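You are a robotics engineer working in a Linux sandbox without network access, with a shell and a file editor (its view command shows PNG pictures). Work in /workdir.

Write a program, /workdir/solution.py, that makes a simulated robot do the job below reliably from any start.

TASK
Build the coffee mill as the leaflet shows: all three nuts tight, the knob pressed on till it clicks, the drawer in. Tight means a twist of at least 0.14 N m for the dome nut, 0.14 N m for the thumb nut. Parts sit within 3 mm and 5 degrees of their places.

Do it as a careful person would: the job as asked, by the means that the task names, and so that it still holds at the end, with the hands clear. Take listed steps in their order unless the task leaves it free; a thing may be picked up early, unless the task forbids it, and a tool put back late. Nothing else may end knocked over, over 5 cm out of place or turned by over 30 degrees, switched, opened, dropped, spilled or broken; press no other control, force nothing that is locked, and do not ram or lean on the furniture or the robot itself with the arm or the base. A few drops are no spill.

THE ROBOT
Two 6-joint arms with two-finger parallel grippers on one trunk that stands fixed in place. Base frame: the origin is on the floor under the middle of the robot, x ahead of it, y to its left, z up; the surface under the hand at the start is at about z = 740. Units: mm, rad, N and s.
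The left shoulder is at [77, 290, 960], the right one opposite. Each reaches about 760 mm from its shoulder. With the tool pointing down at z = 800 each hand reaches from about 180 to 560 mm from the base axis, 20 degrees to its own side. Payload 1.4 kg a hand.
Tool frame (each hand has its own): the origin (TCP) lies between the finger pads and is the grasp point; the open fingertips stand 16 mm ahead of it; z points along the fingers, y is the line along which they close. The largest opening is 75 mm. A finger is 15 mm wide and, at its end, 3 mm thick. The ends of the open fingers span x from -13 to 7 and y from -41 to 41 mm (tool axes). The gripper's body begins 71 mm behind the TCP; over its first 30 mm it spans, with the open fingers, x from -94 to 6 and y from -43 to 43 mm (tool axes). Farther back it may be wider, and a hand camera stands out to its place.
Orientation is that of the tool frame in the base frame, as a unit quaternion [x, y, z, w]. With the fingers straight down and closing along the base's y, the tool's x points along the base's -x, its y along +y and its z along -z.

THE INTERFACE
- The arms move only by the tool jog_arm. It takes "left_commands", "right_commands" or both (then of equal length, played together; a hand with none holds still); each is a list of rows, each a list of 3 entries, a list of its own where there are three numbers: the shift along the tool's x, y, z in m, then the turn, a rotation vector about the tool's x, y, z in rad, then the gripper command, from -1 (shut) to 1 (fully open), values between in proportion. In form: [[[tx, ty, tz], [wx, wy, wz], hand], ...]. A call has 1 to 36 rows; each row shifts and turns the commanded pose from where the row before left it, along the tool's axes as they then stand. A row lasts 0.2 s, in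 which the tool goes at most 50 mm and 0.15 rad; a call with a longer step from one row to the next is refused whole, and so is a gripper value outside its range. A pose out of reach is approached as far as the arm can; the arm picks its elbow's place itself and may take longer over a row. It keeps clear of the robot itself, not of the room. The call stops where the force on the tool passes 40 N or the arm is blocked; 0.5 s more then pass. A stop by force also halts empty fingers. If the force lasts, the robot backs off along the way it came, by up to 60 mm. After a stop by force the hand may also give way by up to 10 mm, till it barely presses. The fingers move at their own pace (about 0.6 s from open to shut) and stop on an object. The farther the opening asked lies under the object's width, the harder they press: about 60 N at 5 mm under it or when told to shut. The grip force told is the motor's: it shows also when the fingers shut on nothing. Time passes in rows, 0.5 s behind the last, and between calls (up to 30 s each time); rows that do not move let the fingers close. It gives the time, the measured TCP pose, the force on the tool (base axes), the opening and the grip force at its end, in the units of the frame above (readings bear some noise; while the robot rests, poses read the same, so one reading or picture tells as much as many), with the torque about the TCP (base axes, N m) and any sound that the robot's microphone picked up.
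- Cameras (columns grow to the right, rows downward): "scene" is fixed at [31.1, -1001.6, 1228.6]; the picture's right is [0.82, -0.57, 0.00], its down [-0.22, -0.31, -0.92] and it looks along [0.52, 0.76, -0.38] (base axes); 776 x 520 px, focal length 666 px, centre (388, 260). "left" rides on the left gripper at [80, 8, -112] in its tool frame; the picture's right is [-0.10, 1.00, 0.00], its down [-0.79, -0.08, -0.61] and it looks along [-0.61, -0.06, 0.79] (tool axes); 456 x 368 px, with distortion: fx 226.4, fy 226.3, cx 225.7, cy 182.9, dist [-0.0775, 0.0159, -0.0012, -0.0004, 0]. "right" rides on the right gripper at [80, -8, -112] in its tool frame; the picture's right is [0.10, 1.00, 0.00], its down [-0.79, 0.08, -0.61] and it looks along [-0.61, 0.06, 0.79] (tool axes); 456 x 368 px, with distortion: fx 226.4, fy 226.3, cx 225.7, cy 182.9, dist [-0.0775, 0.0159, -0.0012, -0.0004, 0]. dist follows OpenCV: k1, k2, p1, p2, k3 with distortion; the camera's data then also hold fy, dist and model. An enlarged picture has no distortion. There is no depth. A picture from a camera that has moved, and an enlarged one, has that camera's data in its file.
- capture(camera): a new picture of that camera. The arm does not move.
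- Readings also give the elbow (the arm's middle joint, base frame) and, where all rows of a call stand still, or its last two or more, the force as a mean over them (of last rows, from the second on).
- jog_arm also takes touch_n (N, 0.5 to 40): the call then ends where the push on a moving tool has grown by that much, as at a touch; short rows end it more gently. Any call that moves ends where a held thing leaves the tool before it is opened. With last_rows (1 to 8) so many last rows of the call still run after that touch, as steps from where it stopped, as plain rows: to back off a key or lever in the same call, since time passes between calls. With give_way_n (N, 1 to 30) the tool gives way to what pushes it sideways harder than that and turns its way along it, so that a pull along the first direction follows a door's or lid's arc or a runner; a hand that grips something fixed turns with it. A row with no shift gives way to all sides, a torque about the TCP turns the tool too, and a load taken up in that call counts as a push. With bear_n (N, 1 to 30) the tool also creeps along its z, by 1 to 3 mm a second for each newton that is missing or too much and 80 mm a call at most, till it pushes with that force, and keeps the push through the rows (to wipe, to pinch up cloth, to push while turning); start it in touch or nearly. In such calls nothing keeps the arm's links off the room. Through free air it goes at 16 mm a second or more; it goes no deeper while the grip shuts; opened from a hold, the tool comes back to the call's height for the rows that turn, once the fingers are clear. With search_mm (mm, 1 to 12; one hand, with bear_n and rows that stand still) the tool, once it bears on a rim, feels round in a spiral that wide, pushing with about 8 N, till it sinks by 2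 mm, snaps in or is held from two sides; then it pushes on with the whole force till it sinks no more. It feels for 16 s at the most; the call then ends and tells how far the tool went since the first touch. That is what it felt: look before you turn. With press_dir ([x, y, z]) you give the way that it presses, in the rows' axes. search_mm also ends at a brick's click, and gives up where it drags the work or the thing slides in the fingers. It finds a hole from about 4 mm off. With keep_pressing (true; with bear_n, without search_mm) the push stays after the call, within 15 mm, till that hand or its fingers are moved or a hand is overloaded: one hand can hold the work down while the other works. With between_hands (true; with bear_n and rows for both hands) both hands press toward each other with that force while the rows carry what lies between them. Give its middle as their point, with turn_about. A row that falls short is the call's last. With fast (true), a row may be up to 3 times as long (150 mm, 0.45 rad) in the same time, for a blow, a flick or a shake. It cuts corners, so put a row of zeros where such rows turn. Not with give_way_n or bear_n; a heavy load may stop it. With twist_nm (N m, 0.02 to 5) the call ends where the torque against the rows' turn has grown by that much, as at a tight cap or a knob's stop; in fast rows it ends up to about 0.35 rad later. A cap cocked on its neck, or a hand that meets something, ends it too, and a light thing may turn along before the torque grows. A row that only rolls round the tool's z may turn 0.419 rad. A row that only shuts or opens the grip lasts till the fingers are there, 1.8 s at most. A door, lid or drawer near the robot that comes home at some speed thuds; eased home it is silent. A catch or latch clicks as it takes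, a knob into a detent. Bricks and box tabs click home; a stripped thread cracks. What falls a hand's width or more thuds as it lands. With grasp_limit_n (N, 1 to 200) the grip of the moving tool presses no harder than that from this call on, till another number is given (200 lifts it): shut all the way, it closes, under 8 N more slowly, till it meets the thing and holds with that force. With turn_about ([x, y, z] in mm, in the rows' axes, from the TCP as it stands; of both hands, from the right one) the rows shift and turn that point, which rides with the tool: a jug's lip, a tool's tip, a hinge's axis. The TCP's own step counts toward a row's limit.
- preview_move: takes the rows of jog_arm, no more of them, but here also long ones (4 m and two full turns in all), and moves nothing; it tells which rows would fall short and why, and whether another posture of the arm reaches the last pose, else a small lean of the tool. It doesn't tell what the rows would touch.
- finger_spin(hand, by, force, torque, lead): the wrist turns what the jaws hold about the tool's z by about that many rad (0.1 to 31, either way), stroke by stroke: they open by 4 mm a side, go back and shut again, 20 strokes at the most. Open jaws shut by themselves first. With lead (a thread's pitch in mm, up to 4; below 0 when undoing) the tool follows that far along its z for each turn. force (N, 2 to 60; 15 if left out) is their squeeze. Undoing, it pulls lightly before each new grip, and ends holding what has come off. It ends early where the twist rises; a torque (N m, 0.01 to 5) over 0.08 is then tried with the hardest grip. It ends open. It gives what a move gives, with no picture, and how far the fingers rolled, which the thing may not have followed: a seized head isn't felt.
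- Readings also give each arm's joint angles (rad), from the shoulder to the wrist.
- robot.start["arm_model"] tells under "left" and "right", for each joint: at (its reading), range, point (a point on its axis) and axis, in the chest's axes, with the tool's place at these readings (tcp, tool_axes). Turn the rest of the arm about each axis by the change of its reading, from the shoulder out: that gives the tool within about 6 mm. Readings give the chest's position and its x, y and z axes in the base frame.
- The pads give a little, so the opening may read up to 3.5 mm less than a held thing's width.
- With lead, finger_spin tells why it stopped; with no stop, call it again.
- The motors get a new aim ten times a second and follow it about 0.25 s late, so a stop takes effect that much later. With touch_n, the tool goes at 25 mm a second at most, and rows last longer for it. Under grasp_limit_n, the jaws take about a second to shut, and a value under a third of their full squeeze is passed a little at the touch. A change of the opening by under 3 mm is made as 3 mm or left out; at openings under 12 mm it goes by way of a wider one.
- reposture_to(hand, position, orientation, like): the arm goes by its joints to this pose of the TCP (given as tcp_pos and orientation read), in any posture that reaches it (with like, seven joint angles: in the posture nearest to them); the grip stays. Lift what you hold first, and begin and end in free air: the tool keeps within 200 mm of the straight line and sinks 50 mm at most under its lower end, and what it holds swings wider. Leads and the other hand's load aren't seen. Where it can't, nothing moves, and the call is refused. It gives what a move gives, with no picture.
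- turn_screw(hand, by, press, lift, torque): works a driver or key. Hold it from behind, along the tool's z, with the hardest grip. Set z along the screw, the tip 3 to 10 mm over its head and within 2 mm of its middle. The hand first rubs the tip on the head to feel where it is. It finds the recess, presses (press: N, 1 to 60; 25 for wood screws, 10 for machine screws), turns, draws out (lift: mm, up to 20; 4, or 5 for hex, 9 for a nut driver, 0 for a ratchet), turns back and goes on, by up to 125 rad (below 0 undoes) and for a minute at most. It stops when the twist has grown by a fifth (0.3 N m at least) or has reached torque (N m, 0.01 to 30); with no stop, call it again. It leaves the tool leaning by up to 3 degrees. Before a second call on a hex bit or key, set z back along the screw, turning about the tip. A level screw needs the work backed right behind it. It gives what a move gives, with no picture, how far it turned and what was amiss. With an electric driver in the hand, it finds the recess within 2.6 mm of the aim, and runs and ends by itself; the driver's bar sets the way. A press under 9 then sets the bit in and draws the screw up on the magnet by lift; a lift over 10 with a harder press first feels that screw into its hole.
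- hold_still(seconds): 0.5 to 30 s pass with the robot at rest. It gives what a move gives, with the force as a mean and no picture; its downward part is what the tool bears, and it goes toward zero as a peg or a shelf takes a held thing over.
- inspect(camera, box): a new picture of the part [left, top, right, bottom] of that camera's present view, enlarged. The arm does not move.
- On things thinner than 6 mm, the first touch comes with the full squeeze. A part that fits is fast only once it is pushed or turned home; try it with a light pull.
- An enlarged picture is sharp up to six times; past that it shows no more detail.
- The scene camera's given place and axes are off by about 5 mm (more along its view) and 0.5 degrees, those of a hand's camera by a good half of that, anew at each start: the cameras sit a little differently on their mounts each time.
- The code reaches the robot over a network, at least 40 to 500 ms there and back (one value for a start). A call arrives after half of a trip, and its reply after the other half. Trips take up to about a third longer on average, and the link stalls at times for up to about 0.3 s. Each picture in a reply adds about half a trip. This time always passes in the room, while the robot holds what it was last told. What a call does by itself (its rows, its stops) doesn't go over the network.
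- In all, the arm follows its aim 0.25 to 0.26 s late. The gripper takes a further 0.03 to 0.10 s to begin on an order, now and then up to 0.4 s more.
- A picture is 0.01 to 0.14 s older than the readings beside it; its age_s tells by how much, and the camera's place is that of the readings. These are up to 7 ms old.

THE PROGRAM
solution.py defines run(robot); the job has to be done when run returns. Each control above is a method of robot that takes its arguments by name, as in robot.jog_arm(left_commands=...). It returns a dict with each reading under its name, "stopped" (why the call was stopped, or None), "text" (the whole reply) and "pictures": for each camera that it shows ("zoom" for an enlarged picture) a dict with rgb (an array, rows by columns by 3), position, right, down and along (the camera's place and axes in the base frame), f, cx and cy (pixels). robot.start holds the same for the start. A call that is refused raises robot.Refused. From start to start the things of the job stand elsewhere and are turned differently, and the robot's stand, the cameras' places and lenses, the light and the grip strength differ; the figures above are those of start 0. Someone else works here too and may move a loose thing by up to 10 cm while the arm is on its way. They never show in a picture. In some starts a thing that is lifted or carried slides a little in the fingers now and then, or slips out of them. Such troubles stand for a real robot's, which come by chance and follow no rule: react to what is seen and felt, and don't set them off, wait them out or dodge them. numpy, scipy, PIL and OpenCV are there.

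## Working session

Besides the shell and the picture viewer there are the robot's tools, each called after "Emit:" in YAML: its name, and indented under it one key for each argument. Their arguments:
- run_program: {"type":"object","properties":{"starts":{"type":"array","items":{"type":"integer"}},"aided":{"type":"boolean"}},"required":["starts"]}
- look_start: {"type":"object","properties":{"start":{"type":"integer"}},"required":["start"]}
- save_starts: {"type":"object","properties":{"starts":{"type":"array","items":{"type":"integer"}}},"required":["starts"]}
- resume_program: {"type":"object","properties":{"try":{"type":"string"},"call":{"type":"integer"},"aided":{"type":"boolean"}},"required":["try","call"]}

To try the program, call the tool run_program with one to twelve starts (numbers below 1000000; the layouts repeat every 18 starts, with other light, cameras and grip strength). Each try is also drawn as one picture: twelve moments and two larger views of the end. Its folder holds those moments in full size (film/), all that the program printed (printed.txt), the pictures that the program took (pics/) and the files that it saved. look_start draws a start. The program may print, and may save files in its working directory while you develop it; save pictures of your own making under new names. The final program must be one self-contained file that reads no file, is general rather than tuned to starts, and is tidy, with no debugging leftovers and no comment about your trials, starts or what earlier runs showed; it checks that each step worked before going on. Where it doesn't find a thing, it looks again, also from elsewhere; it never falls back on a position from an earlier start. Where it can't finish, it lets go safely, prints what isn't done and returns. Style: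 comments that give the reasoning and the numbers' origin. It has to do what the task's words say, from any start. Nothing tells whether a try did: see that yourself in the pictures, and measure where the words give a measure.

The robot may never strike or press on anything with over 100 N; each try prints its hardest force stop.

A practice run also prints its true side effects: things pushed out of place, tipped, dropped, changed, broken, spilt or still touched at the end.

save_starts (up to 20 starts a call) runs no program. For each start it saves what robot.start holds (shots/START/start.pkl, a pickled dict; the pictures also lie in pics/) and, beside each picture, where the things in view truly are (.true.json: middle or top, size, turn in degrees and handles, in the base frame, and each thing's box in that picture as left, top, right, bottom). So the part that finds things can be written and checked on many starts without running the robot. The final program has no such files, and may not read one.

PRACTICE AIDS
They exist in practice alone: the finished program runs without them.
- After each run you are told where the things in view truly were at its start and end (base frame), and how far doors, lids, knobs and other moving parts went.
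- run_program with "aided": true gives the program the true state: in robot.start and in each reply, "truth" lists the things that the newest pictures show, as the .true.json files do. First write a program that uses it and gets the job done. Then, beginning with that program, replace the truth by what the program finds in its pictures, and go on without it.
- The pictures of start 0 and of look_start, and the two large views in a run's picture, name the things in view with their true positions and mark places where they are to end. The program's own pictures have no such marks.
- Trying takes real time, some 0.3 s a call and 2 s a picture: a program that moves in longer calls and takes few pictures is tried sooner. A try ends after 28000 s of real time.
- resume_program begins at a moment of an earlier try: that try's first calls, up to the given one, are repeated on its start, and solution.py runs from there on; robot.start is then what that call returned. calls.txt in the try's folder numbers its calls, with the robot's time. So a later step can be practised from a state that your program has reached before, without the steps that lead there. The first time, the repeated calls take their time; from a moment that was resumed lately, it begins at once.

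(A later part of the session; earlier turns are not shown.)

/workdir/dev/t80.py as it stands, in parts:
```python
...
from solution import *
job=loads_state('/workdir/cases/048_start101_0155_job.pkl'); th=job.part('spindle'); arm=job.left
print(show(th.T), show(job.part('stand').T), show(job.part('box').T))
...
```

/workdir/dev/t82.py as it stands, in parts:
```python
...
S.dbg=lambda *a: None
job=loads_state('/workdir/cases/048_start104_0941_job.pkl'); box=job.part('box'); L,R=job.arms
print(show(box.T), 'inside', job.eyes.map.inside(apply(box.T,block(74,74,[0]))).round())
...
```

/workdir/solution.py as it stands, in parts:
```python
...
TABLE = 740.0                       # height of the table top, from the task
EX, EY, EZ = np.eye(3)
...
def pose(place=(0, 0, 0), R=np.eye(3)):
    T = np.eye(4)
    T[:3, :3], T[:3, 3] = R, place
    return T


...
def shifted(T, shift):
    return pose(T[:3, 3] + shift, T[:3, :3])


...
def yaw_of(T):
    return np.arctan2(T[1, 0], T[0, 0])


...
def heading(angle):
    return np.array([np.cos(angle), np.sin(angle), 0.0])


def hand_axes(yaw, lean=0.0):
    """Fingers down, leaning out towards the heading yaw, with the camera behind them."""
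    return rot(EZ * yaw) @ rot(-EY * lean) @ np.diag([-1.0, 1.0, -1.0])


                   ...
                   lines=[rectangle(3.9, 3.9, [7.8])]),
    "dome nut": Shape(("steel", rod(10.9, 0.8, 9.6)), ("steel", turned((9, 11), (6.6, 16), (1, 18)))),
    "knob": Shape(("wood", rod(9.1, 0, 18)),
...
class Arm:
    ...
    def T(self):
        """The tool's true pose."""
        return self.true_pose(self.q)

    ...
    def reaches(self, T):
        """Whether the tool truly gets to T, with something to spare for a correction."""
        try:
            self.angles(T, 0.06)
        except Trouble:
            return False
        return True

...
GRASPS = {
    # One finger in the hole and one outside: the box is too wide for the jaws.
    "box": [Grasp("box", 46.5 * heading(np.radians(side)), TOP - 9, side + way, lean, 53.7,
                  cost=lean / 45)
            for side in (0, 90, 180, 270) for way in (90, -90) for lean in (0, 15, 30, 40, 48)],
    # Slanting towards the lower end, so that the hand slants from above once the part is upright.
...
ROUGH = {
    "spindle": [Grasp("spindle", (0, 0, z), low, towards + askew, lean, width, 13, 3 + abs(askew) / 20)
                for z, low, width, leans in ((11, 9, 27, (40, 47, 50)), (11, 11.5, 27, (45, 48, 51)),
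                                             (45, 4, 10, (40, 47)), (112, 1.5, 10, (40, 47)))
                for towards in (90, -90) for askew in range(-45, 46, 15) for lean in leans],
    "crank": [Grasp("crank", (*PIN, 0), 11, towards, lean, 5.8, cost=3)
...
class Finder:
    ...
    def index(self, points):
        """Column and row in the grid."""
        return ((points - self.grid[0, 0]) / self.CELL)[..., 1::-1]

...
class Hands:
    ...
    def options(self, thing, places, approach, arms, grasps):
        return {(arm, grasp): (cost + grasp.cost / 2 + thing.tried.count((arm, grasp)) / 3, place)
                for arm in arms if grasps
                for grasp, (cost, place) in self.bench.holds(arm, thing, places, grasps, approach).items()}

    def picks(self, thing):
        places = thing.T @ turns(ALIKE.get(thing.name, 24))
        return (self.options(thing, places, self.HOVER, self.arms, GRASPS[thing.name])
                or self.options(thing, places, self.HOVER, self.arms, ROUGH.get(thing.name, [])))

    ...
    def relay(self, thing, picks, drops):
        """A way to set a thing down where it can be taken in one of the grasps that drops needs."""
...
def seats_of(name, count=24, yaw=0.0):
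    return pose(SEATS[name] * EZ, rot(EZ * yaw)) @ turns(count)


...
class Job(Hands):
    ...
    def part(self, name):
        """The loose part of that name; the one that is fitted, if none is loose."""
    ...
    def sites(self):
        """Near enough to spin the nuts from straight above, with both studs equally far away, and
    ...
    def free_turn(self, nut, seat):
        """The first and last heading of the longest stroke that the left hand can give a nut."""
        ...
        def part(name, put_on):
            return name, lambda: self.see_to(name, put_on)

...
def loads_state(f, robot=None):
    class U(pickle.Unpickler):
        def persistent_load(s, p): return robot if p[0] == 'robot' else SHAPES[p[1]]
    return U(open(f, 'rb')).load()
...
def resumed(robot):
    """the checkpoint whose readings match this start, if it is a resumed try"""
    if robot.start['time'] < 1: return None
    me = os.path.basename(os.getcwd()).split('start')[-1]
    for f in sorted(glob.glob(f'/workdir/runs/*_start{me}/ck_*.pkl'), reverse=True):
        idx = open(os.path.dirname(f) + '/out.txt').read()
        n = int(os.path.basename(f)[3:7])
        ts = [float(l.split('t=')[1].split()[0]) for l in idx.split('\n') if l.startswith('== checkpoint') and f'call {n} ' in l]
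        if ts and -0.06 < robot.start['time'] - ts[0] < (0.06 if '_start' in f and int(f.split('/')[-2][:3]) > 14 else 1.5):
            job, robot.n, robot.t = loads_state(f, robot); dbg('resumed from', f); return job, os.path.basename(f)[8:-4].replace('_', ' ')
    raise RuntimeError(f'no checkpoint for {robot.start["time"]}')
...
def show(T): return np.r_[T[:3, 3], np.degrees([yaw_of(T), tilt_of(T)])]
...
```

```bash
cd /workdir && export OMP_NUM_THREADS=1 OPENBLAS_NUM_THREADS=1; cat > dev/t83.py <<'E'
import sys,time; sys.path.insert(0,'/workdir')
from solution import *
import solution as S
S.dbg=lambda *a: None
job=loads_state('/workdir/cases/048_start101_0155_job.pkl'); th=job.part('spindle'); box=job.part('box')
spec=[(z,low,towards,askew,lean) for z, low, width, leans in ((11, 9, 27, (40, 47, 50)), (11, 11.5, 27, (45, 48, 51)),(45, 4, 10, (40, 47)), (112, 1.5, 10, (40, 47))) for towards in (90, -90) for askew in range(-45, 46, 15) for lean in leans]
T0=th.T.copy()
for d in (0,6,12,20):
    th.T=shifted(T0,d*EX); t=time.process_time(); picks=job.picks(th)
    print(d,[(spec[ROUGH['spindle'].index(g)],round(c,1)) for (a,g),(c,_) in picks.items()])
    if d==0:
        drops=job.options(th,box.T@seats_of('spindle'),50*EZ,[job.left],GRASPS['spindle']); way=job.relay(th,picks,drops)
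        print(way and (way[0],spec[ROUGH['spindle'].index(way[2])],show(way[4])),time.process_time()-t)
job=loads_state('/workdir/cases/048_start104_0941_job.pkl')
print([(round(float(c),1),show(s)[[0,1]].round().tolist()) for c,s in sorted(job.sites(),key=first)[:8]])
box=job.part('box'); nut=job.part('dome nut'); outward = np.arctan2(*(box.T[:3, 3] - job.left.chain.base)[1::-1])
for aside in (0.3,0.7,1.1,1.4):
    seats = seats_of('dome nut', 1, outward + aside - yaw_of(box.T))
    print(aside,bool(job.options(nut, box.T @ seats, 25 * EZ, [job.left], GRASPS['dome nut'][:1])))
try: print(np.degrees(job.free_turn(nut,box.T@seats[0])))
except Trouble as e: print(e)
for r in range(340,400,10): print(r,job.left.reaches(pose([*(job.left.chain.base+r*heading(-0.4))[:2],TABLE+210],hand_axes(-0.4))),end=' ')
E
python dev/t83.py; ls cases | grep '048_start95\|048_start100'; cat /tmp/rp95.txt /tmp/rp100.txt
```

```text
0 [((11, 9, -90, -45, 47), np.float64(5.2)), ((11, 9, -90, -30, 47), np.float64(6.3)), ((11, 9, -90, -15, 40), np.float64(5.3)), ((11, 9, -90, 0, 47), np.float64(4.8)), ((11, 11.5, -90, -45, 48), np.float64(4.3)), ((11, 11.5, -90, -30, 48), np.float64(4.1)), ((11, 11.5, -90, -15, 45), np.float64(2.3)), ((11, 11.5, -90, -15, 51), np.float64(3.9)), ((11, 11.5, -90, 0, 48), np.float64(2.8))]
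(np.float64(9.343836756051559), (11, 11.5, -90, -45, 48), array([ 483.5 ,  511.98,  755.48, -150.  ,   95.  ])) 38.048953051000005
6 [((11, 11.5, -90, -45, 48), np.float64(6.8)), ((11, 11.5, -90, -15, 45), np.float64(2.4))]
12 [((11, 11.5, -90, -15, 45), np.float64(2.8))]
20 []
[(5.3, [413.0, 231.0]), (6.2, [417.0, 250.0]), (7.2, [419.0, 269.0]), (8.1, [420.0, 287.0]), (9.1, [420.0, 306.0]), (9.2, [410.0, 151.0]), (9.5, [414.0, 192.0]), (10.0, [419.0, 325.0])]
0.3 False
0.7 False
1.1 False
1.4 True
[ -50.48 -140.48]
340 True 350 True 360 True 370 True 380 True 390 False 
```

```bash
cd /workdir; ls; ls cases | tail -20; wc -l src/*.py; ps aux | grep python | head; cat dev/b.sh; cat dev/build.py; cat dev/e8.py
```

```text
cases
dev
pics
runs
shots
solution.py
src
start0
v
048_start101_0155_job.pkl
048_start104_0941_job.pkl
L0.pkl
L1.pkl
L10.pkl
L11.pkl
L12.pkl
L13.pkl
L14.pkl
L15.pkl
L16.pkl
L17.pkl
L2.pkl
L3.pkl
L4.pkl
L5.pkl
L6.pkl
L7.pkl
L8.pkl
L9.pkl
   121 src/10_geometry.py
   220 src/20_camera.py
   195 src/25_shapes.py
    83 src/26_parts.py
   423 src/30_arm.py
   137 src/40_eyes.py
   271 src/50_plan.py
   223 src/55_find.py
   475 src/60_hands.py
    30 src/68_seats.py
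   114 src/70_job.py
   186 src/72_mill.py
   171 src/74_nuts.py
   261 src/76_top.py
    51 src/80_run.py
  2961 total
agent    15671  0.0  0.0   4320  2636 ?        S    03:34   0:00 grep python
cd /workdir; python dev/build.py dev/rec.py dev/session.py dev/common.py dev/$1.py && python -m pyflakes solution.py 2>/dev/null | head; python -c "import solution"
"""build.py [dev files...]: concatenate src into solution.py (+ dev additions) and dev/mill.py"""
import glob,sys
core=''.join(open(f).read() for f in sorted(glob.glob('/workdir/src/*.py')))
open('/workdir/dev/mill.py','w').write(core)
open('/workdir/solution.py','w').write(core+''.join('\n\n'+open(f).read() for f in sys.argv[1:]))
LAST = None
MINUTES = 122
```

```bash
cd /workdir; cat src/76_top.py src/80_run.py
```

```text
    # The crank, its nut and its knob

    def find_square(self):
        """The turn from the box's x to the nearest flat of the spindle's square."""
        spindle, box = self.part("spindle"), self.part("box")
        watcher = self.look_over(self.spindle_tip())
        views = self.two_views(watcher, [self.spindle_tip(), self.spindle_tip() - 15 * EZ])
        square = Thing("square", upright(*self.spindle_tip(views)[:2], spindle.T[2, 3]))
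        self.refit(square, views, np.diag([0.6, 0.6, 0.4, 0, 0, 0.05]), 1, spindle,
                   [square.T @ turn for turn in turns(72)[:18]])
        return wrap(yaw_of(square.T) - yaw_of(box.T), np.pi / 2)

    def crank_error(self):
        """The turn that would bring the crank to where the leaflet shows it."""
        return wrap(yaw_of(self.part("box").T) - yaw_of(self.part("crank").T))

    def swing_crank(self):
        """With the left hand on the crank's nut or knob."""
        arm, crank, angle = self.left, self.part("crank"), self.crank_error()
        if abs(angle) > 0.03:
            grip = inv(arm.T) @ crank.T
            arm.follow(arm.arc_to(arm.T, crank.T[:3, 3], angle, 0.05), free=False)
            crank.T = upright(*crank.T[:3, 3], yaw_of(arm.T @ grip))
            self.fitted(crank)
            self.carry(arm)
            self.note("swung", arm, arm.T, np.degrees([angle, wrap(yaw_of(self.part("box").T) - yaw_of(crank.T))]))

    def set_crank(self, name):
        """On the flat that points it at the right arm, which has to hold it for the nut."""
        box = self.part("box")
        towards = np.arctan2(*(self.right.chain.base - box.T[:3, 3])[1::-1]) + 0.2 - yaw_of(box.T)
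        yaw = towards + wrap(self.find_square() - towards, np.pi / 2)
        _, in_line, watcher = self.over_spindle(name, seats_of(name, 1, yaw))
        clear = SPINDLE_TOP - SEATS[name]
        self.set_home(in_line, watcher, clear + 10, clear, clear - 4, turn=0.015, twist=0.06)

    def hold_crank(self):
        """The right hand takes the crank's pin, from the side so as to stay under the left one,
        and lifts the crank level."""
        arm, crank = self.right, self.part("crank")
        level = upright(*self.spindle_tip()[:2], TABLE + SEATS["crank"] - 1, yaw_of(crank.T))
        ways = [(sum(costs), grasp) for grasp in STEADY for costs in [
            [cost for T in (crank.T, level) for cost, _ in self.bench.holds(
                arm, crank, T[None], [grasp], -40 * (T @ grasp.T)[:3, 2]).values()] + [2 * grasp.cost]]
                if len(costs) == 3]
        if not ways:
            raise Trouble("the crank cannot be held")
        arm.grasp = min(ways, key=lambda way: way[0])[1]
        arm.opening, tool = arm.grasp.opening, crank.T @ arm.grasp.T
        self.note("steady", STEADY.index(arm.grasp), len(ways))
        self.go(arm, shifted(tool, -40 * tool[:3, 2]))
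        self.eyes.look(arm)
        self.slide(arm, shifted(tool, 4 * tool[:3, 2]), 30)
        arm.settle(shifted(tool, 4 * tool[:3, 2]), 2.5, turn=0.04)
        self.grip(arm, 0)
        self.note("shut", arm, tool)
        arm.held, arm.hold = crank, inv(arm.T) @ crank.T
        if arm.width < 2:
            raise Trouble("the right hand has missed the crank")
        self.slide(arm, level @ inv(arm.hold), 20, free=False)
        self.note("level", arm, level @ inv(arm.hold))

    def let_go_of_crank(self):
        arm = self.right
        arm.play([arm.q], False)
        self.release(arm)
        self.slide(arm, shifted(arm.T, -50 * arm.T[:3, 2]))

    def set_dome_nut(self):
        nut, box, name = self.part("dome nut"), self.part("box"), "dome nut"
        if nut.seat is None:
            outward = np.arctan2(*(box.T[:3, 3] - self.left.chain.base)[1::-1])
            # The farther the hand is turned aside, the nearer its wrist stands, and the less it has to bend.
            for aside in (0.3, 0.7, 1.1, 1.4):
                seats = seats_of(name, 1, outward + aside - yaw_of(box.T))
                if self.options(nut, box.T @ seats, 25 * EZ, [self.left], GRASPS[name][:1]):
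                    break
            _, in_line, watcher = self.over_spindle(name, seats, GRASPS[name][:1])
            self.find_crank(watcher)
            self.hold_crank()
            self.start_nut(in_line, SPINDLE_TOP - SEATS[name])
        else:
            watcher = self.look_over(nut.middle)
            self.find_nut(nut, upright(*self.spindle_tip()[:2], TABLE + SEATS[name]), watcher)
            in_line = upright(*nut.T[:2, 3], TABLE + SEATS[name])
            self.find_crank(watcher)
            self.hold_crank()
            self.return_to_nut(nut)
        self.run_down(nut, in_line)
        self.let_go_of_crank()
        self.park(self.right)
        # By its tight nut the crank is turned on to where the leaflet shows it.
        if self.crank_error() < -0.2:       # but only the way that the nut is tightened
            self.turn_back(nut, np.mean(self.free_turn(nut, in_line)) - self.crank_error() / 2, 0.25)
            self.grip(self.left, 0)
            self.swing_crank()
        self.left.opening = LOOSE
        self.left.play([self.left.q] * 3, False)
        self.rise(self.left, 35)
        watcher = self.look_over(nut.middle)
        self.find_nut(nut, box.T @ pose(SEATS[name] * EZ), watcher)
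        self.find_crank(watcher)
        # A crank that still hangs is not clamped.
        nut.home = nut.seat[2, 3] < SEATS[name] + 2.2 and self.part("crank").T[2, 0] > -np.radians(4)
        if not nut.home:
            raise Trouble("the dome nut is not down on the crank")

    def find_crank(self, watcher):
        """Until its nut is on, the crank hangs down by up to a quarter of a radian; and it may have swung round."""
        crank = self.part("crank")
        level = upright(*self.spindle_tip()[:2], TABLE + SEATS["crank"], yaw_of(crank.T))
        clamped = self.part("dome nut").home
        droops = [pose(15 * droop * EZ, rot(droop * EY)) for droop in ([0] if clamped else [0, 0.12, 0.24])]
        freedom = np.diag([0.6, 0.6, 0.6, 0.012, 0.012, 0.1] if clamped else [1, 1, 1, 0.04, 0.04, 0.1])
        for swing, enough in ((24, 0.5), (180, 0.4)):       # a true fit gives 0.55 to 0.85
            poses = [level @ pose(R=rot(EZ * yaw)) @ droop
                     for yaw in np.radians(sorted(range(-swing, swing + 1, 3), key=abs)) for droop in droops]
            views = self.two_views(watcher, np.vstack([apply(T, crank.shape.knots) for T in poses]))
            poses.sort(key=lambda T: -agreement(crank.shape, T, views, grain=3).item())
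            if self.refit(crank, views, freedom, 5, starts=poses[:8]) > enough:
                return self.fitted(crank)
        self.miss(crank)

    def peek(self, points):
        """Move the left hand aside, so that its camera sees the points past what it holds."""
        arm = self.left

        def hidden(tool):
            solids = [(gripper(round(arm.width)), tool), (arm.held.shape, tool @ arm.hold)]
            eye = apply(tool, arm.mount[:3, 3])
            return np.any([shape.hides(T, points, eye) for shape, T in solids], 0).mean()

        tools = [shifted(arm.T, aside * heading(angle))
                 for aside in (35, 55) for angle in np.radians(range(0, 360, 30))]
        tools = [T for T in tools if arm.reaches(T) and min(self.bench.headroom(arm, [T])) > 8
                 and self.bench.apart(arm, arm.angles(T)) > 180]
        self.slide(arm, min([arm.T, *tools], key=hidden), free=False)

    def set_knob(self, name):
        crank = self.part("crank")
        seat = pose((*PIN, SEATS[name] - SEATS["crank"]))
        goal, watcher = self.bring(self.part(name), crank.seat @ seat @ turns(24), PIN_LENGTH + 12)
        # From the side alone, it can't be told how far the crank has swung.
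        self.peek(apply(crank.T @ seat, np.vstack([rod(r, 0, PIN_LENGTH) for r in (3, 12)])))
        self.find_crank(watcher)
        goal = upright(*(crank.T @ seat)[:3, 3], yaw_of(goal))
        self.slide(self.left, self.over(goal, PIN_LENGTH + 15), free=False)
        self.measure(watcher)
        self.set_home(goal, watcher, 30, PIN_LENGTH, 6)

    def press_knob(self):
        """Take the knob from above and press it home."""
        arm, knob, crank = self.left, self.part("knob"), self.part("crank")
        if not knob.home:
            self.see_to("knob", self.set_knob)
        outward = np.arctan2(*(knob.middle - arm.chain.base)[1::-1])
        knob.T = upright(*knob.T[:3, 3], outward)
        knob.home, knob.fallen = self.clicked, False
        if not self.take(arm, knob, PRESS, 27 * EZ):
            raise Trouble("the knob was missed")
        arm.load_point = apply(arm.hold, (0, 0, 28))
        for force in (12, 20, 28, 36, 45):
            if not self.clicked:
                knob.home = self.clicked = arm.push(force)
                self.carry(arm)
                self.note("push", arm, knob.T @ PRESS.T, force, (inv(crank.T) @ knob.T)[:3, 3])
        if not self.clicked:
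            raise Trouble("the knob does not click")
        self.swing_crank()
        self.release(arm)
        self.rise(arm, 38)
        self.fitted(knob)
        watcher = self.look_over(crank.middle + 35 * EZ)
        self.find_crank(watcher)
        self.note("crank", np.degrees(self.crank_error()))
        knob.T = crank.T @ pose((*PIN, SEATS["knob"] - SEATS["crank"]))
        self.fitted(knob)
        if abs(self.crank_error()) > np.radians(3.5):
            raise Trouble("the crank does not point as in the leaflet")

    # The drawer

    def pulled_out(self, distance, rise=0.0):
        """The drawer's pose when it stands out of the box by so much."""
        return self.part("box").T @ pose((0, -69.8 - distance, FLOOR + rise))

    def set_drawer(self):
        """Into its opening, which leaves 1.4 mm to each side and 3 mm above, as far as the hand can go."""
        arm, drawer, box = self.left, self.part("drawer"), self.part("box")

        def tool(distance, rise=1.5):
            return self.pulled_out(distance, rise) @ pose(aside) @ inv(arm.hold)

        aside = np.zeros(3)
        if drawer.seat is not None:
            return self.find_drawer(self.look_over(self.pulled_out(100, 90)[:3, 3], False))
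        self.fetch(drawer, self.pulled_out(38, 2)[None], -95 * box.T[:3, 1], [arm], GRASPS["drawer"][:16])
        self.go(arm, tool(DEPTH + (30 if arm.reaches(tool(DEPTH + 30, 25)) else 18), 25))
        watcher = self.watch(arm, self.pulled_out(30, 50)[:3, 3], [drawer])
        for radius, aside in ((3, aside), (6, (-0.9, 0, 0.5)), (6, (0.9, 0, 0.5)), (9, (0, 0, -0.6))):
            self.find_mill(watcher)
            self.measure(watcher)
            self.slide(arm, tool(DEPTH + 10, 3), 40, free=False)
            self.measure(watcher)
            end, (across, inwards, _) = apply(arm.hold, (0, DEPTH, 0)), box.T[:3, :3].T
            arm.settle(tool(DEPTH + 5), 0.7, end, 0.012)
            self.note("before", arm, tool(DEPTH + 5))
            if not arm.creep(tool(DEPTH - 5), end, 0.02, inwards):
                self.note("stuck", arm, tool(DEPTH - 5))
                arm.follow([arm.angles(shifted(tool(DEPTH - 9), radius * (angle < 7) * (
                    across * np.cos(angle) + EZ * np.sin(angle) / 2)), 0.0)
                            for angle in np.arange(0, 8, 0.7)], free=False)
            self.note("drawer", arm, tool(DEPTH - 5))
            if apply(arm.T - tool(DEPTH), end) @ inwards > 4.2:
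                break
            self.slide(arm, tool(DEPTH + 15, 4), 30, free=False)
        else:
            raise Trouble("the drawer does not go in")
        for distance in (90, 64, 38):
            self.slide(arm, tool(distance), 25, free=False)
            self.note("drawer", arm, tool(distance))
            if norm((arm.T - tool(distance))[:3, 3]) > 14:
                self.slide(arm, tool(DEPTH + 20, 3), 25, free=False)
                raise Trouble("the drawer jams")
        self.release(arm)
        drawer.T = self.pulled_out(-(inv(self.pulled_out(0)) @ drawer.T)[1, 3])
        self.fitted(drawer)
        self.rise(arm, 45)
        self.find_drawer(watcher)

    def find_drawer(self, watcher):
        drawer, box = self.part("drawer"), self.part("box")
        along = np.c_[np.r_[10 * box.T[:3, 1], 0, 0, 0], np.diag([1.5, 1.5, 0.5, 0, 0, 0.015])]
        views = self.two_views(watcher, apply(drawer.T, block(56, (-30, 0), (0, 41))))
        self.refit(drawer, views, along, 6, starts=[drawer.T @ pose(way * EY) for way in (0, -4, 4, -8, 8)])
        self.fitted(drawer)
        self.note("drawer at", drawer.seat)

    def shut_drawer(self):
        arm, drawer, box = self.left, self.part("drawer"), self.part("box")
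        inwards = box.T[:3, 1]
        R = hand_axes(yaw_of(box.T) + np.pi / 2, np.radians(40))
        face = apply(drawer.T, (0, -28, 21.5))
        way = -69.8 - drawer.seat[1, 3]
        tool = pose(face - R @ (-3, 0, TIP), R)
        arm.opening = 0
        self.go(arm, shifted(tool, -15 * inwards))
        self.eyes.look(arm)
        arm.settle(shifted(tool, -10 * inwards), 2)
        self.slide(arm, shifted(tool, (way - 6) * inwards), 25, free=False)
        self.note("pushed", arm, shifted(tool, way * inwards))
        self.slide(arm, shifted(tool, (way + 5) * inwards), 8, free=False)
        self.note("pushed", arm, shifted(tool, way * inwards))
        drawer.seat[1, 3] += (arm.T - tool)[:3, 3] @ inwards
        self.slide(arm, shifted(arm.T, -30 * inwards + 30 * EZ), free=False)
        self.look_over(self.pulled_out(100, 60)[:3, 3], False)      # from above, its depth shows
        self.find_drawer(None)
        drawer.home = drawer.seat[1, 3] > -69.8 - 2
        if not drawer.home:
            raise Trouble("the drawer is not shut")

    # The whole

    def steps(self):
        """Each step as its name and what does it."""
        def part(name, put_on):
            return name, lambda: self.see_to(name, put_on)

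        return [("box", self.set_box), part("spindle", self.set_spindle), part("ring burr", self.set_burr),
                part("hopper", self.set_hopper),
                ("first thumb nut", lambda: self.set_thumb_nut(STUDS[0])),
                ("second thumb nut", lambda: self.set_thumb_nut(STUDS[1])),
                part("lid", self.set_lid), part("sleeve", self.slip_on), part("setting ring", self.slip_on),
                part("crank", self.set_crank), ("dome nut", self.set_dome_nut), ("knob", self.press_knob),
                ("drawer", self.set_drawer), ("closing of the drawer", self.shut_drawer)]

    def start_afresh(self):
        """With empty hands, and a new look at everything."""
        for move, arm in product((self.let_go, self.park), self.arms[::-1]):
            if self.bench.things:
                move(arm)
        self.take_stock()

    def attempt(self, step):
        """Gives whether the step has worked out, in a few tries."""
        for tries in range(6):
            try:
                if tries or not self.bench.things:
                    self.start_afresh()
                step()
                return True
            except (Trouble, self.robot.Refused, ValueError) as trouble:
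                self.note("trouble")
                print(f"Trying again: {trouble}.")
        return False

    def retire(self):
        for move, arm in product((self.let_go, self.park), self.arms[::-1]):
            try:
                move(arm)
            except (Trouble, self.robot.Refused, ValueError) as trouble:
                print(f"While drawing the hands back: {trouble}.")


def run(robot):
    job = Job(robot)
    steps = job.steps()
    while steps and job.attempt(steps[0][1]):
        del steps[0]
    job.retire()
    print("Not done: " + ", ".join(name for name, _ in steps) if steps else "The mill is built.")
```

```bash
cd /workdir; ls runs/048_start95 | head -20; head -c 1500 runs/048_start95/calls.txt; echo; ls runs/048_start95/pics | wc -l; ls runs/048_start95/pics | head; cat runs/048_start95/pics/$(ls runs/048_start95/pics | grep json | sed -n 20p); cat dev/rec.py dev/common.py dev/rp.py | head -220
```

```text
calls.txt
ck_0184_box.pkl
ck_0242_spindle.pkl
ck_0282_ring_burr.pkl
ck_0366_hopper.pkl
ck_0507_first_thumb_nut.pkl
ck_0807_second_thumb_nut.pkl
ck_0858_lid.pkl
ck_0996_sleeve.pkl
ck_1043_setting_ring.pkl
ck_1127_crank.pkl
ck_1322_dome_nut.pkl
film
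film.png
log.pkl
out.txt
pics
printed.txt
snaps
solution.py
1 3.9 s jog_arm
2 7.3 s jog_arm
3 7.4 s capture
4 7.5 s inspect
5 7.6 s capture
6 10.5 s jog_arm
7 10.6 s capture
8 15.1 s jog_arm
9 15.2 s capture
10 18.3 s jog_arm
11 18.4 s capture
12 21.4 s jog_arm
13 21.5 s capture
14 24.4 s jog_arm
15 24.4 s capture
16 27.5 s jog_arm
17 27.6 s capture
18 32.3 s jog_arm
19 32.4 s capture
20 36.2 s jog_arm
21 36.3 s capture
22 40.4 s jog_arm
23 42.9 s jog_arm
24 42.9 s capture
25 43.1 s inspect
26 43.2 s capture
27 46.1 s jog_arm
28 46.2 s capture
29 50.7 s jog_arm
30 50.8 s capture
31 53.9 s jog_arm
32 53.9 s capture
33 57.0 s jog_arm
34 57.1 s capture
35 60.0 s jog_arm
36 60.0 s capture
37 63.1 s jog_arm
38 63.2 s capture
39 67.9 s jog_arm
40 68.0 s capture
41 71.9 s jog_arm
42 72.0 s capture
43 76.2 s jog_arm
44 76.3 s inspect
45 76.5 s inspect
46 76.6 s inspect
47 76.7 s inspect
48 76.9 s inspect
49 77.0 s inspect
50 77.2 s inspect
51 77.3 s inspect
52 111.7 s jog_arm
53 111.8 s capture
54 112.1 s inspect
55 114.4 s jog_arm
56 116.2 s jog_arm
57 117.2 s jog_arm
58 118.2 s jog_arm
59 119.6 s jog_arm
60 120.4 s jog_arm
61 122.4 s jog_arm
62 127.2 s jog_arm
63 127.4 s capture
64 129.4 s jog_arm
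65 131.2 s jog_arm
66 132.0 s jog_arm
67 133.4 s jog_arm
68 135.4 s jog_arm
69 135.5 s capture
70 142.0 s jog_arm
71 142.1 s capture
72 142.3 s inspect
73 144.6 s jog_arm
74 145.6 s jog_arm
75 146.6 s jog_arm
76 147.6 s jog_arm
77 148.6 s jog_arm
78 150.6 s jog_arm
79 151.6 s jog_arm
80 152.5 s jog_arm
81 153.9 s jog_arm
82 154.7 s jog_arm
83 156.
1202
000_left.json
000_left.png
000_right.json
000_right.png
000_scene.json
000_scene.png
004_right.json
004_right.png
005_zoom.json
005_zoom.png
{"position": [361.7, 136.7, 1037.0], "right": [0.3396, 0.9404, -0.0192], "down": [0.6475, -0.2189, 0.73], "along": [0.6822, -0.2603, -0.6832], "f": 226.4, "cx": 225.7, "cy": 182.9, "fy": 226.3, "dist": [-0.0775, 0.0159, -0.0012, -0.0004, 0], "model": "radial", "age_s": 0.022}# ---- development only ----
import pickle, time as _time, sys as _sys
np.set_printoptions(precision=2, suppress=True, linewidth=200)
_OUT = None
def dbg(*a):
    global _OUT
    if _OUT is None: _OUT = open('out.txt', 'w')
    print(*a, file=_OUT, flush=True)
_KEYS = ('time', 'chest', 'tcp_pos', 'orientation', 'wrist_', 'grip_width', 'grasp_force', 'joint angles', 'elbow', 'mean force', 'joints allow')
def extra(r):
    return ' | '.join(l for l in r['text'].split('\n') if not any(k in l[:28] for k in _KEYS))
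class Cap(BaseException): pass
def _trim():
    import ctypes; ctypes.CDLL('libc.so.6').malloc_trim(0)
def _now():
    open('.now', 'w').write('x'); return __import__('os').path.getmtime('.now')
class Recorder:
    def __init__(s, robot):
        s.cap = _now() + 60 * MINUTES
        s.robot = robot; s.start = robot.start; s.Refused = robot.Refused; s.n = 0; s.log = []; s.t = 0
    def __getattr__(s, name):
        f = getattr(s.robot, name)
        def call(**k):
            if s.n % 10 == 0 and _now() > s.cap: raise Cap
            if s.n % 20 == 0: _trim()
            s.n += 1
            r = f(**k)
            s.t = r.get('time', s.t)
            s.log.append((s.n, name, k, {a: b for a, b in r.items() if a != 'pictures'}))
            return r
        return call
def strip(v):
    import copy
    v = copy.copy(v)
    return dict(v.__dict__)
def _note(self, kind, *a):
    t = f'[{self.robot.n} {self.robot.t:.0f}s]'
    if kind == 'refit':
        th, T, borne, views, bl = a; dbg(t, 'refit', th.name, round(borne, 2), diff(th.T, T), 'at', show(T), 'snap', _SN[0] + 1)
        for v in views: snap(v, [(th.shape, T)], th.name, blockers=bl)
    elif kind == 'closer':
        th, sc, T, v = a; dbg(t, 'closer', th.name, round(sc, 2), show(T), 'snap', _SN[0] + 1); snap(v, [(th.shape, T)], 'closer ' + th.name)
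    elif kind == 'trouble':
        import traceback; e = _sys.exc_info(); tb = traceback.extract_tb(e[2])
        dbg(t, '!! TROUBLE', e[1], '@', '>'.join(f.name for f in tb[1:]), '|', *[extra(x.reply)[:150] for x in self.arms[:1]])
    elif kind == 'turning over': dbg(t, '== turning over', *a[:4], show(a[4]))
    elif kind == 'stock':
        tr = [x for e in self.robot.log[-60:] for x in truth_things(e[3].get('truth') or [])]; out = []
        for n, T in zip(a[::2], a[1::2]):
            o = [norm(x.middle - apply(T, SHAPES[n].middle)) for x in tr if x.name == n] if T is not None else None
            out.append(f'{n} MISSING' if T is None else f'{n} off {min(o):.0f}' if o and min(o) > 10 else '')
        dbg(t, 'stock', *filter(None, out))
    elif kind == 'plan':
        th, np_, nd, direct, way = a
        dbg(t, 'plan', th.name, np_, nd, 'direct' if direct else 'relay', way and (round(way[0], 2), way[1].side, (GRASPS[th.name] + ROUGH.get(th.name, [])).index(way[2]), show(way[3]), '->', show(way[4])), 'cpu', round(_time.process_time()))
    elif a and isinstance(a[0], Arm): dbg(t, kind, a[0].side, diff(a[1], a[0].T), 'F', a[0].force, 'w', a[0].width, extra(a[0].reply)[:200], *a[2:])
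    else: dbg(t, kind, *[show(x) if np.shape(x) == (4, 4) else x for x in a])
Hands.note = _note
def run(robot):
    import traceback
    robot = Recorder(robot); got = resumed(robot)
    try:
        job, label = got or (Job(robot), None)
        steps = job.steps(); names = [None] + [n for n, _ in steps]
        skip = False
        try:
            for n, f in steps[names.index(label):]:
                if skip and 'drawer' not in n: continue
                if not job.attempt(f):
                    dbg('!! GAVE UP', n); skip = 'thumb' not in n
                    if n in ('box', 'drawer'): break
                    try: job.start_afresh()
                    except Trouble: break
                else: checkpoint(job, n)
                _trim()
                if n == LAST: break
        except Cap: dbg('!! CAP')
        robot.cap = 1e18
        job.retire(); dbg('== end', robot.t)
    except Exception: dbg('!! CRASH', traceback.format_exc())
    finally:
        pickle.dump(robot.log, open('log.pkl', 'wb')); pickle.dump(robot.start, open('start.pkl', 'wb'))
"""rp.py RUNDIR CALL...: replays that try on its recorded replies and saves the job as it stands before those calls."""
import sys, os, glob, json, pickle, importlib.util, numpy as np, cv2
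run = os.path.abspath(sys.argv[1]); tag = os.path.basename(run); wanted = sorted(map(int, sys.argv[2:]))
log = pickle.load(open(run + '/log.pkl', 'rb'))
files = [f for f in sorted(glob.glob(run + '/pics/*.png'), key=lambda f: int(os.path.basename(f).split('_')[0])) if not os.path.basename(f).startswith('000')]
class End(BaseException): pass
class Robot:
    class Refused(Exception): pass
    def __init__(s): s.start = pickle.load(open(run + '/start.pkl', 'rb')); s.i = 0; s.k = 0
    def __getattr__(s, name):
        def call(**kw):
            n, nm, k, r = log[s.i]; s.i += 1
            if n in wanted:
                f = sys._getframe()
                while not isinstance(f.f_locals.get('self', f.f_locals.get('job')), S.Job): f = f.f_back
                S._P(open(f'/workdir/cases/{tag}_{n:04d}_job.pkl', 'wb')).dump(f.f_locals.get('self', f.f_locals.get('job')))
                if n == wanted[-1]: os._exit(0)
            if nm != name: print('diverged at', n, nm, name); os._exit(1)
            r = dict(r)
            if name in ('capture', 'inspect'):
                f = files[s.k]; s.k += 1
                d = json.load(open(f[:-4] + '.json')); d['rgb'] = np.ascontiguousarray(cv2.imread(f)[..., ::-1])
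                r['pictures'] = {'zoom' if name == 'inspect' else kw['camera']: d}
            return r
        return call
os.makedirs(f'/tmp/replay/{tag}', exist_ok=True); os.chdir(f'/tmp/replay/{tag}')
spec = importlib.util.spec_from_file_location('solution', run + '/solution.py'); S = importlib.util.module_from_spec(spec); sys.modules['solution'] = S; spec.loader.exec_module(S)
S.snap = lambda *a, **k: None
_refit = S.Hands.refit
def refit(self, thing, views, *a, **k):
    if thing.name in os.environ.get('DUMP', '').split(',') and sys._getframe(1).f_code.co_name != 'check_hold':
        S._P(open(f'/workdir/cases/{tag}_{self.robot.n:04d}_refit_{thing.name.replace(" ", "_")}.pkl', 'wb')).dump((self, thing, views))
    return _refit(self, thing, views, *a, **k)
S.Hands.refit = refit
S.run(Robot())
```

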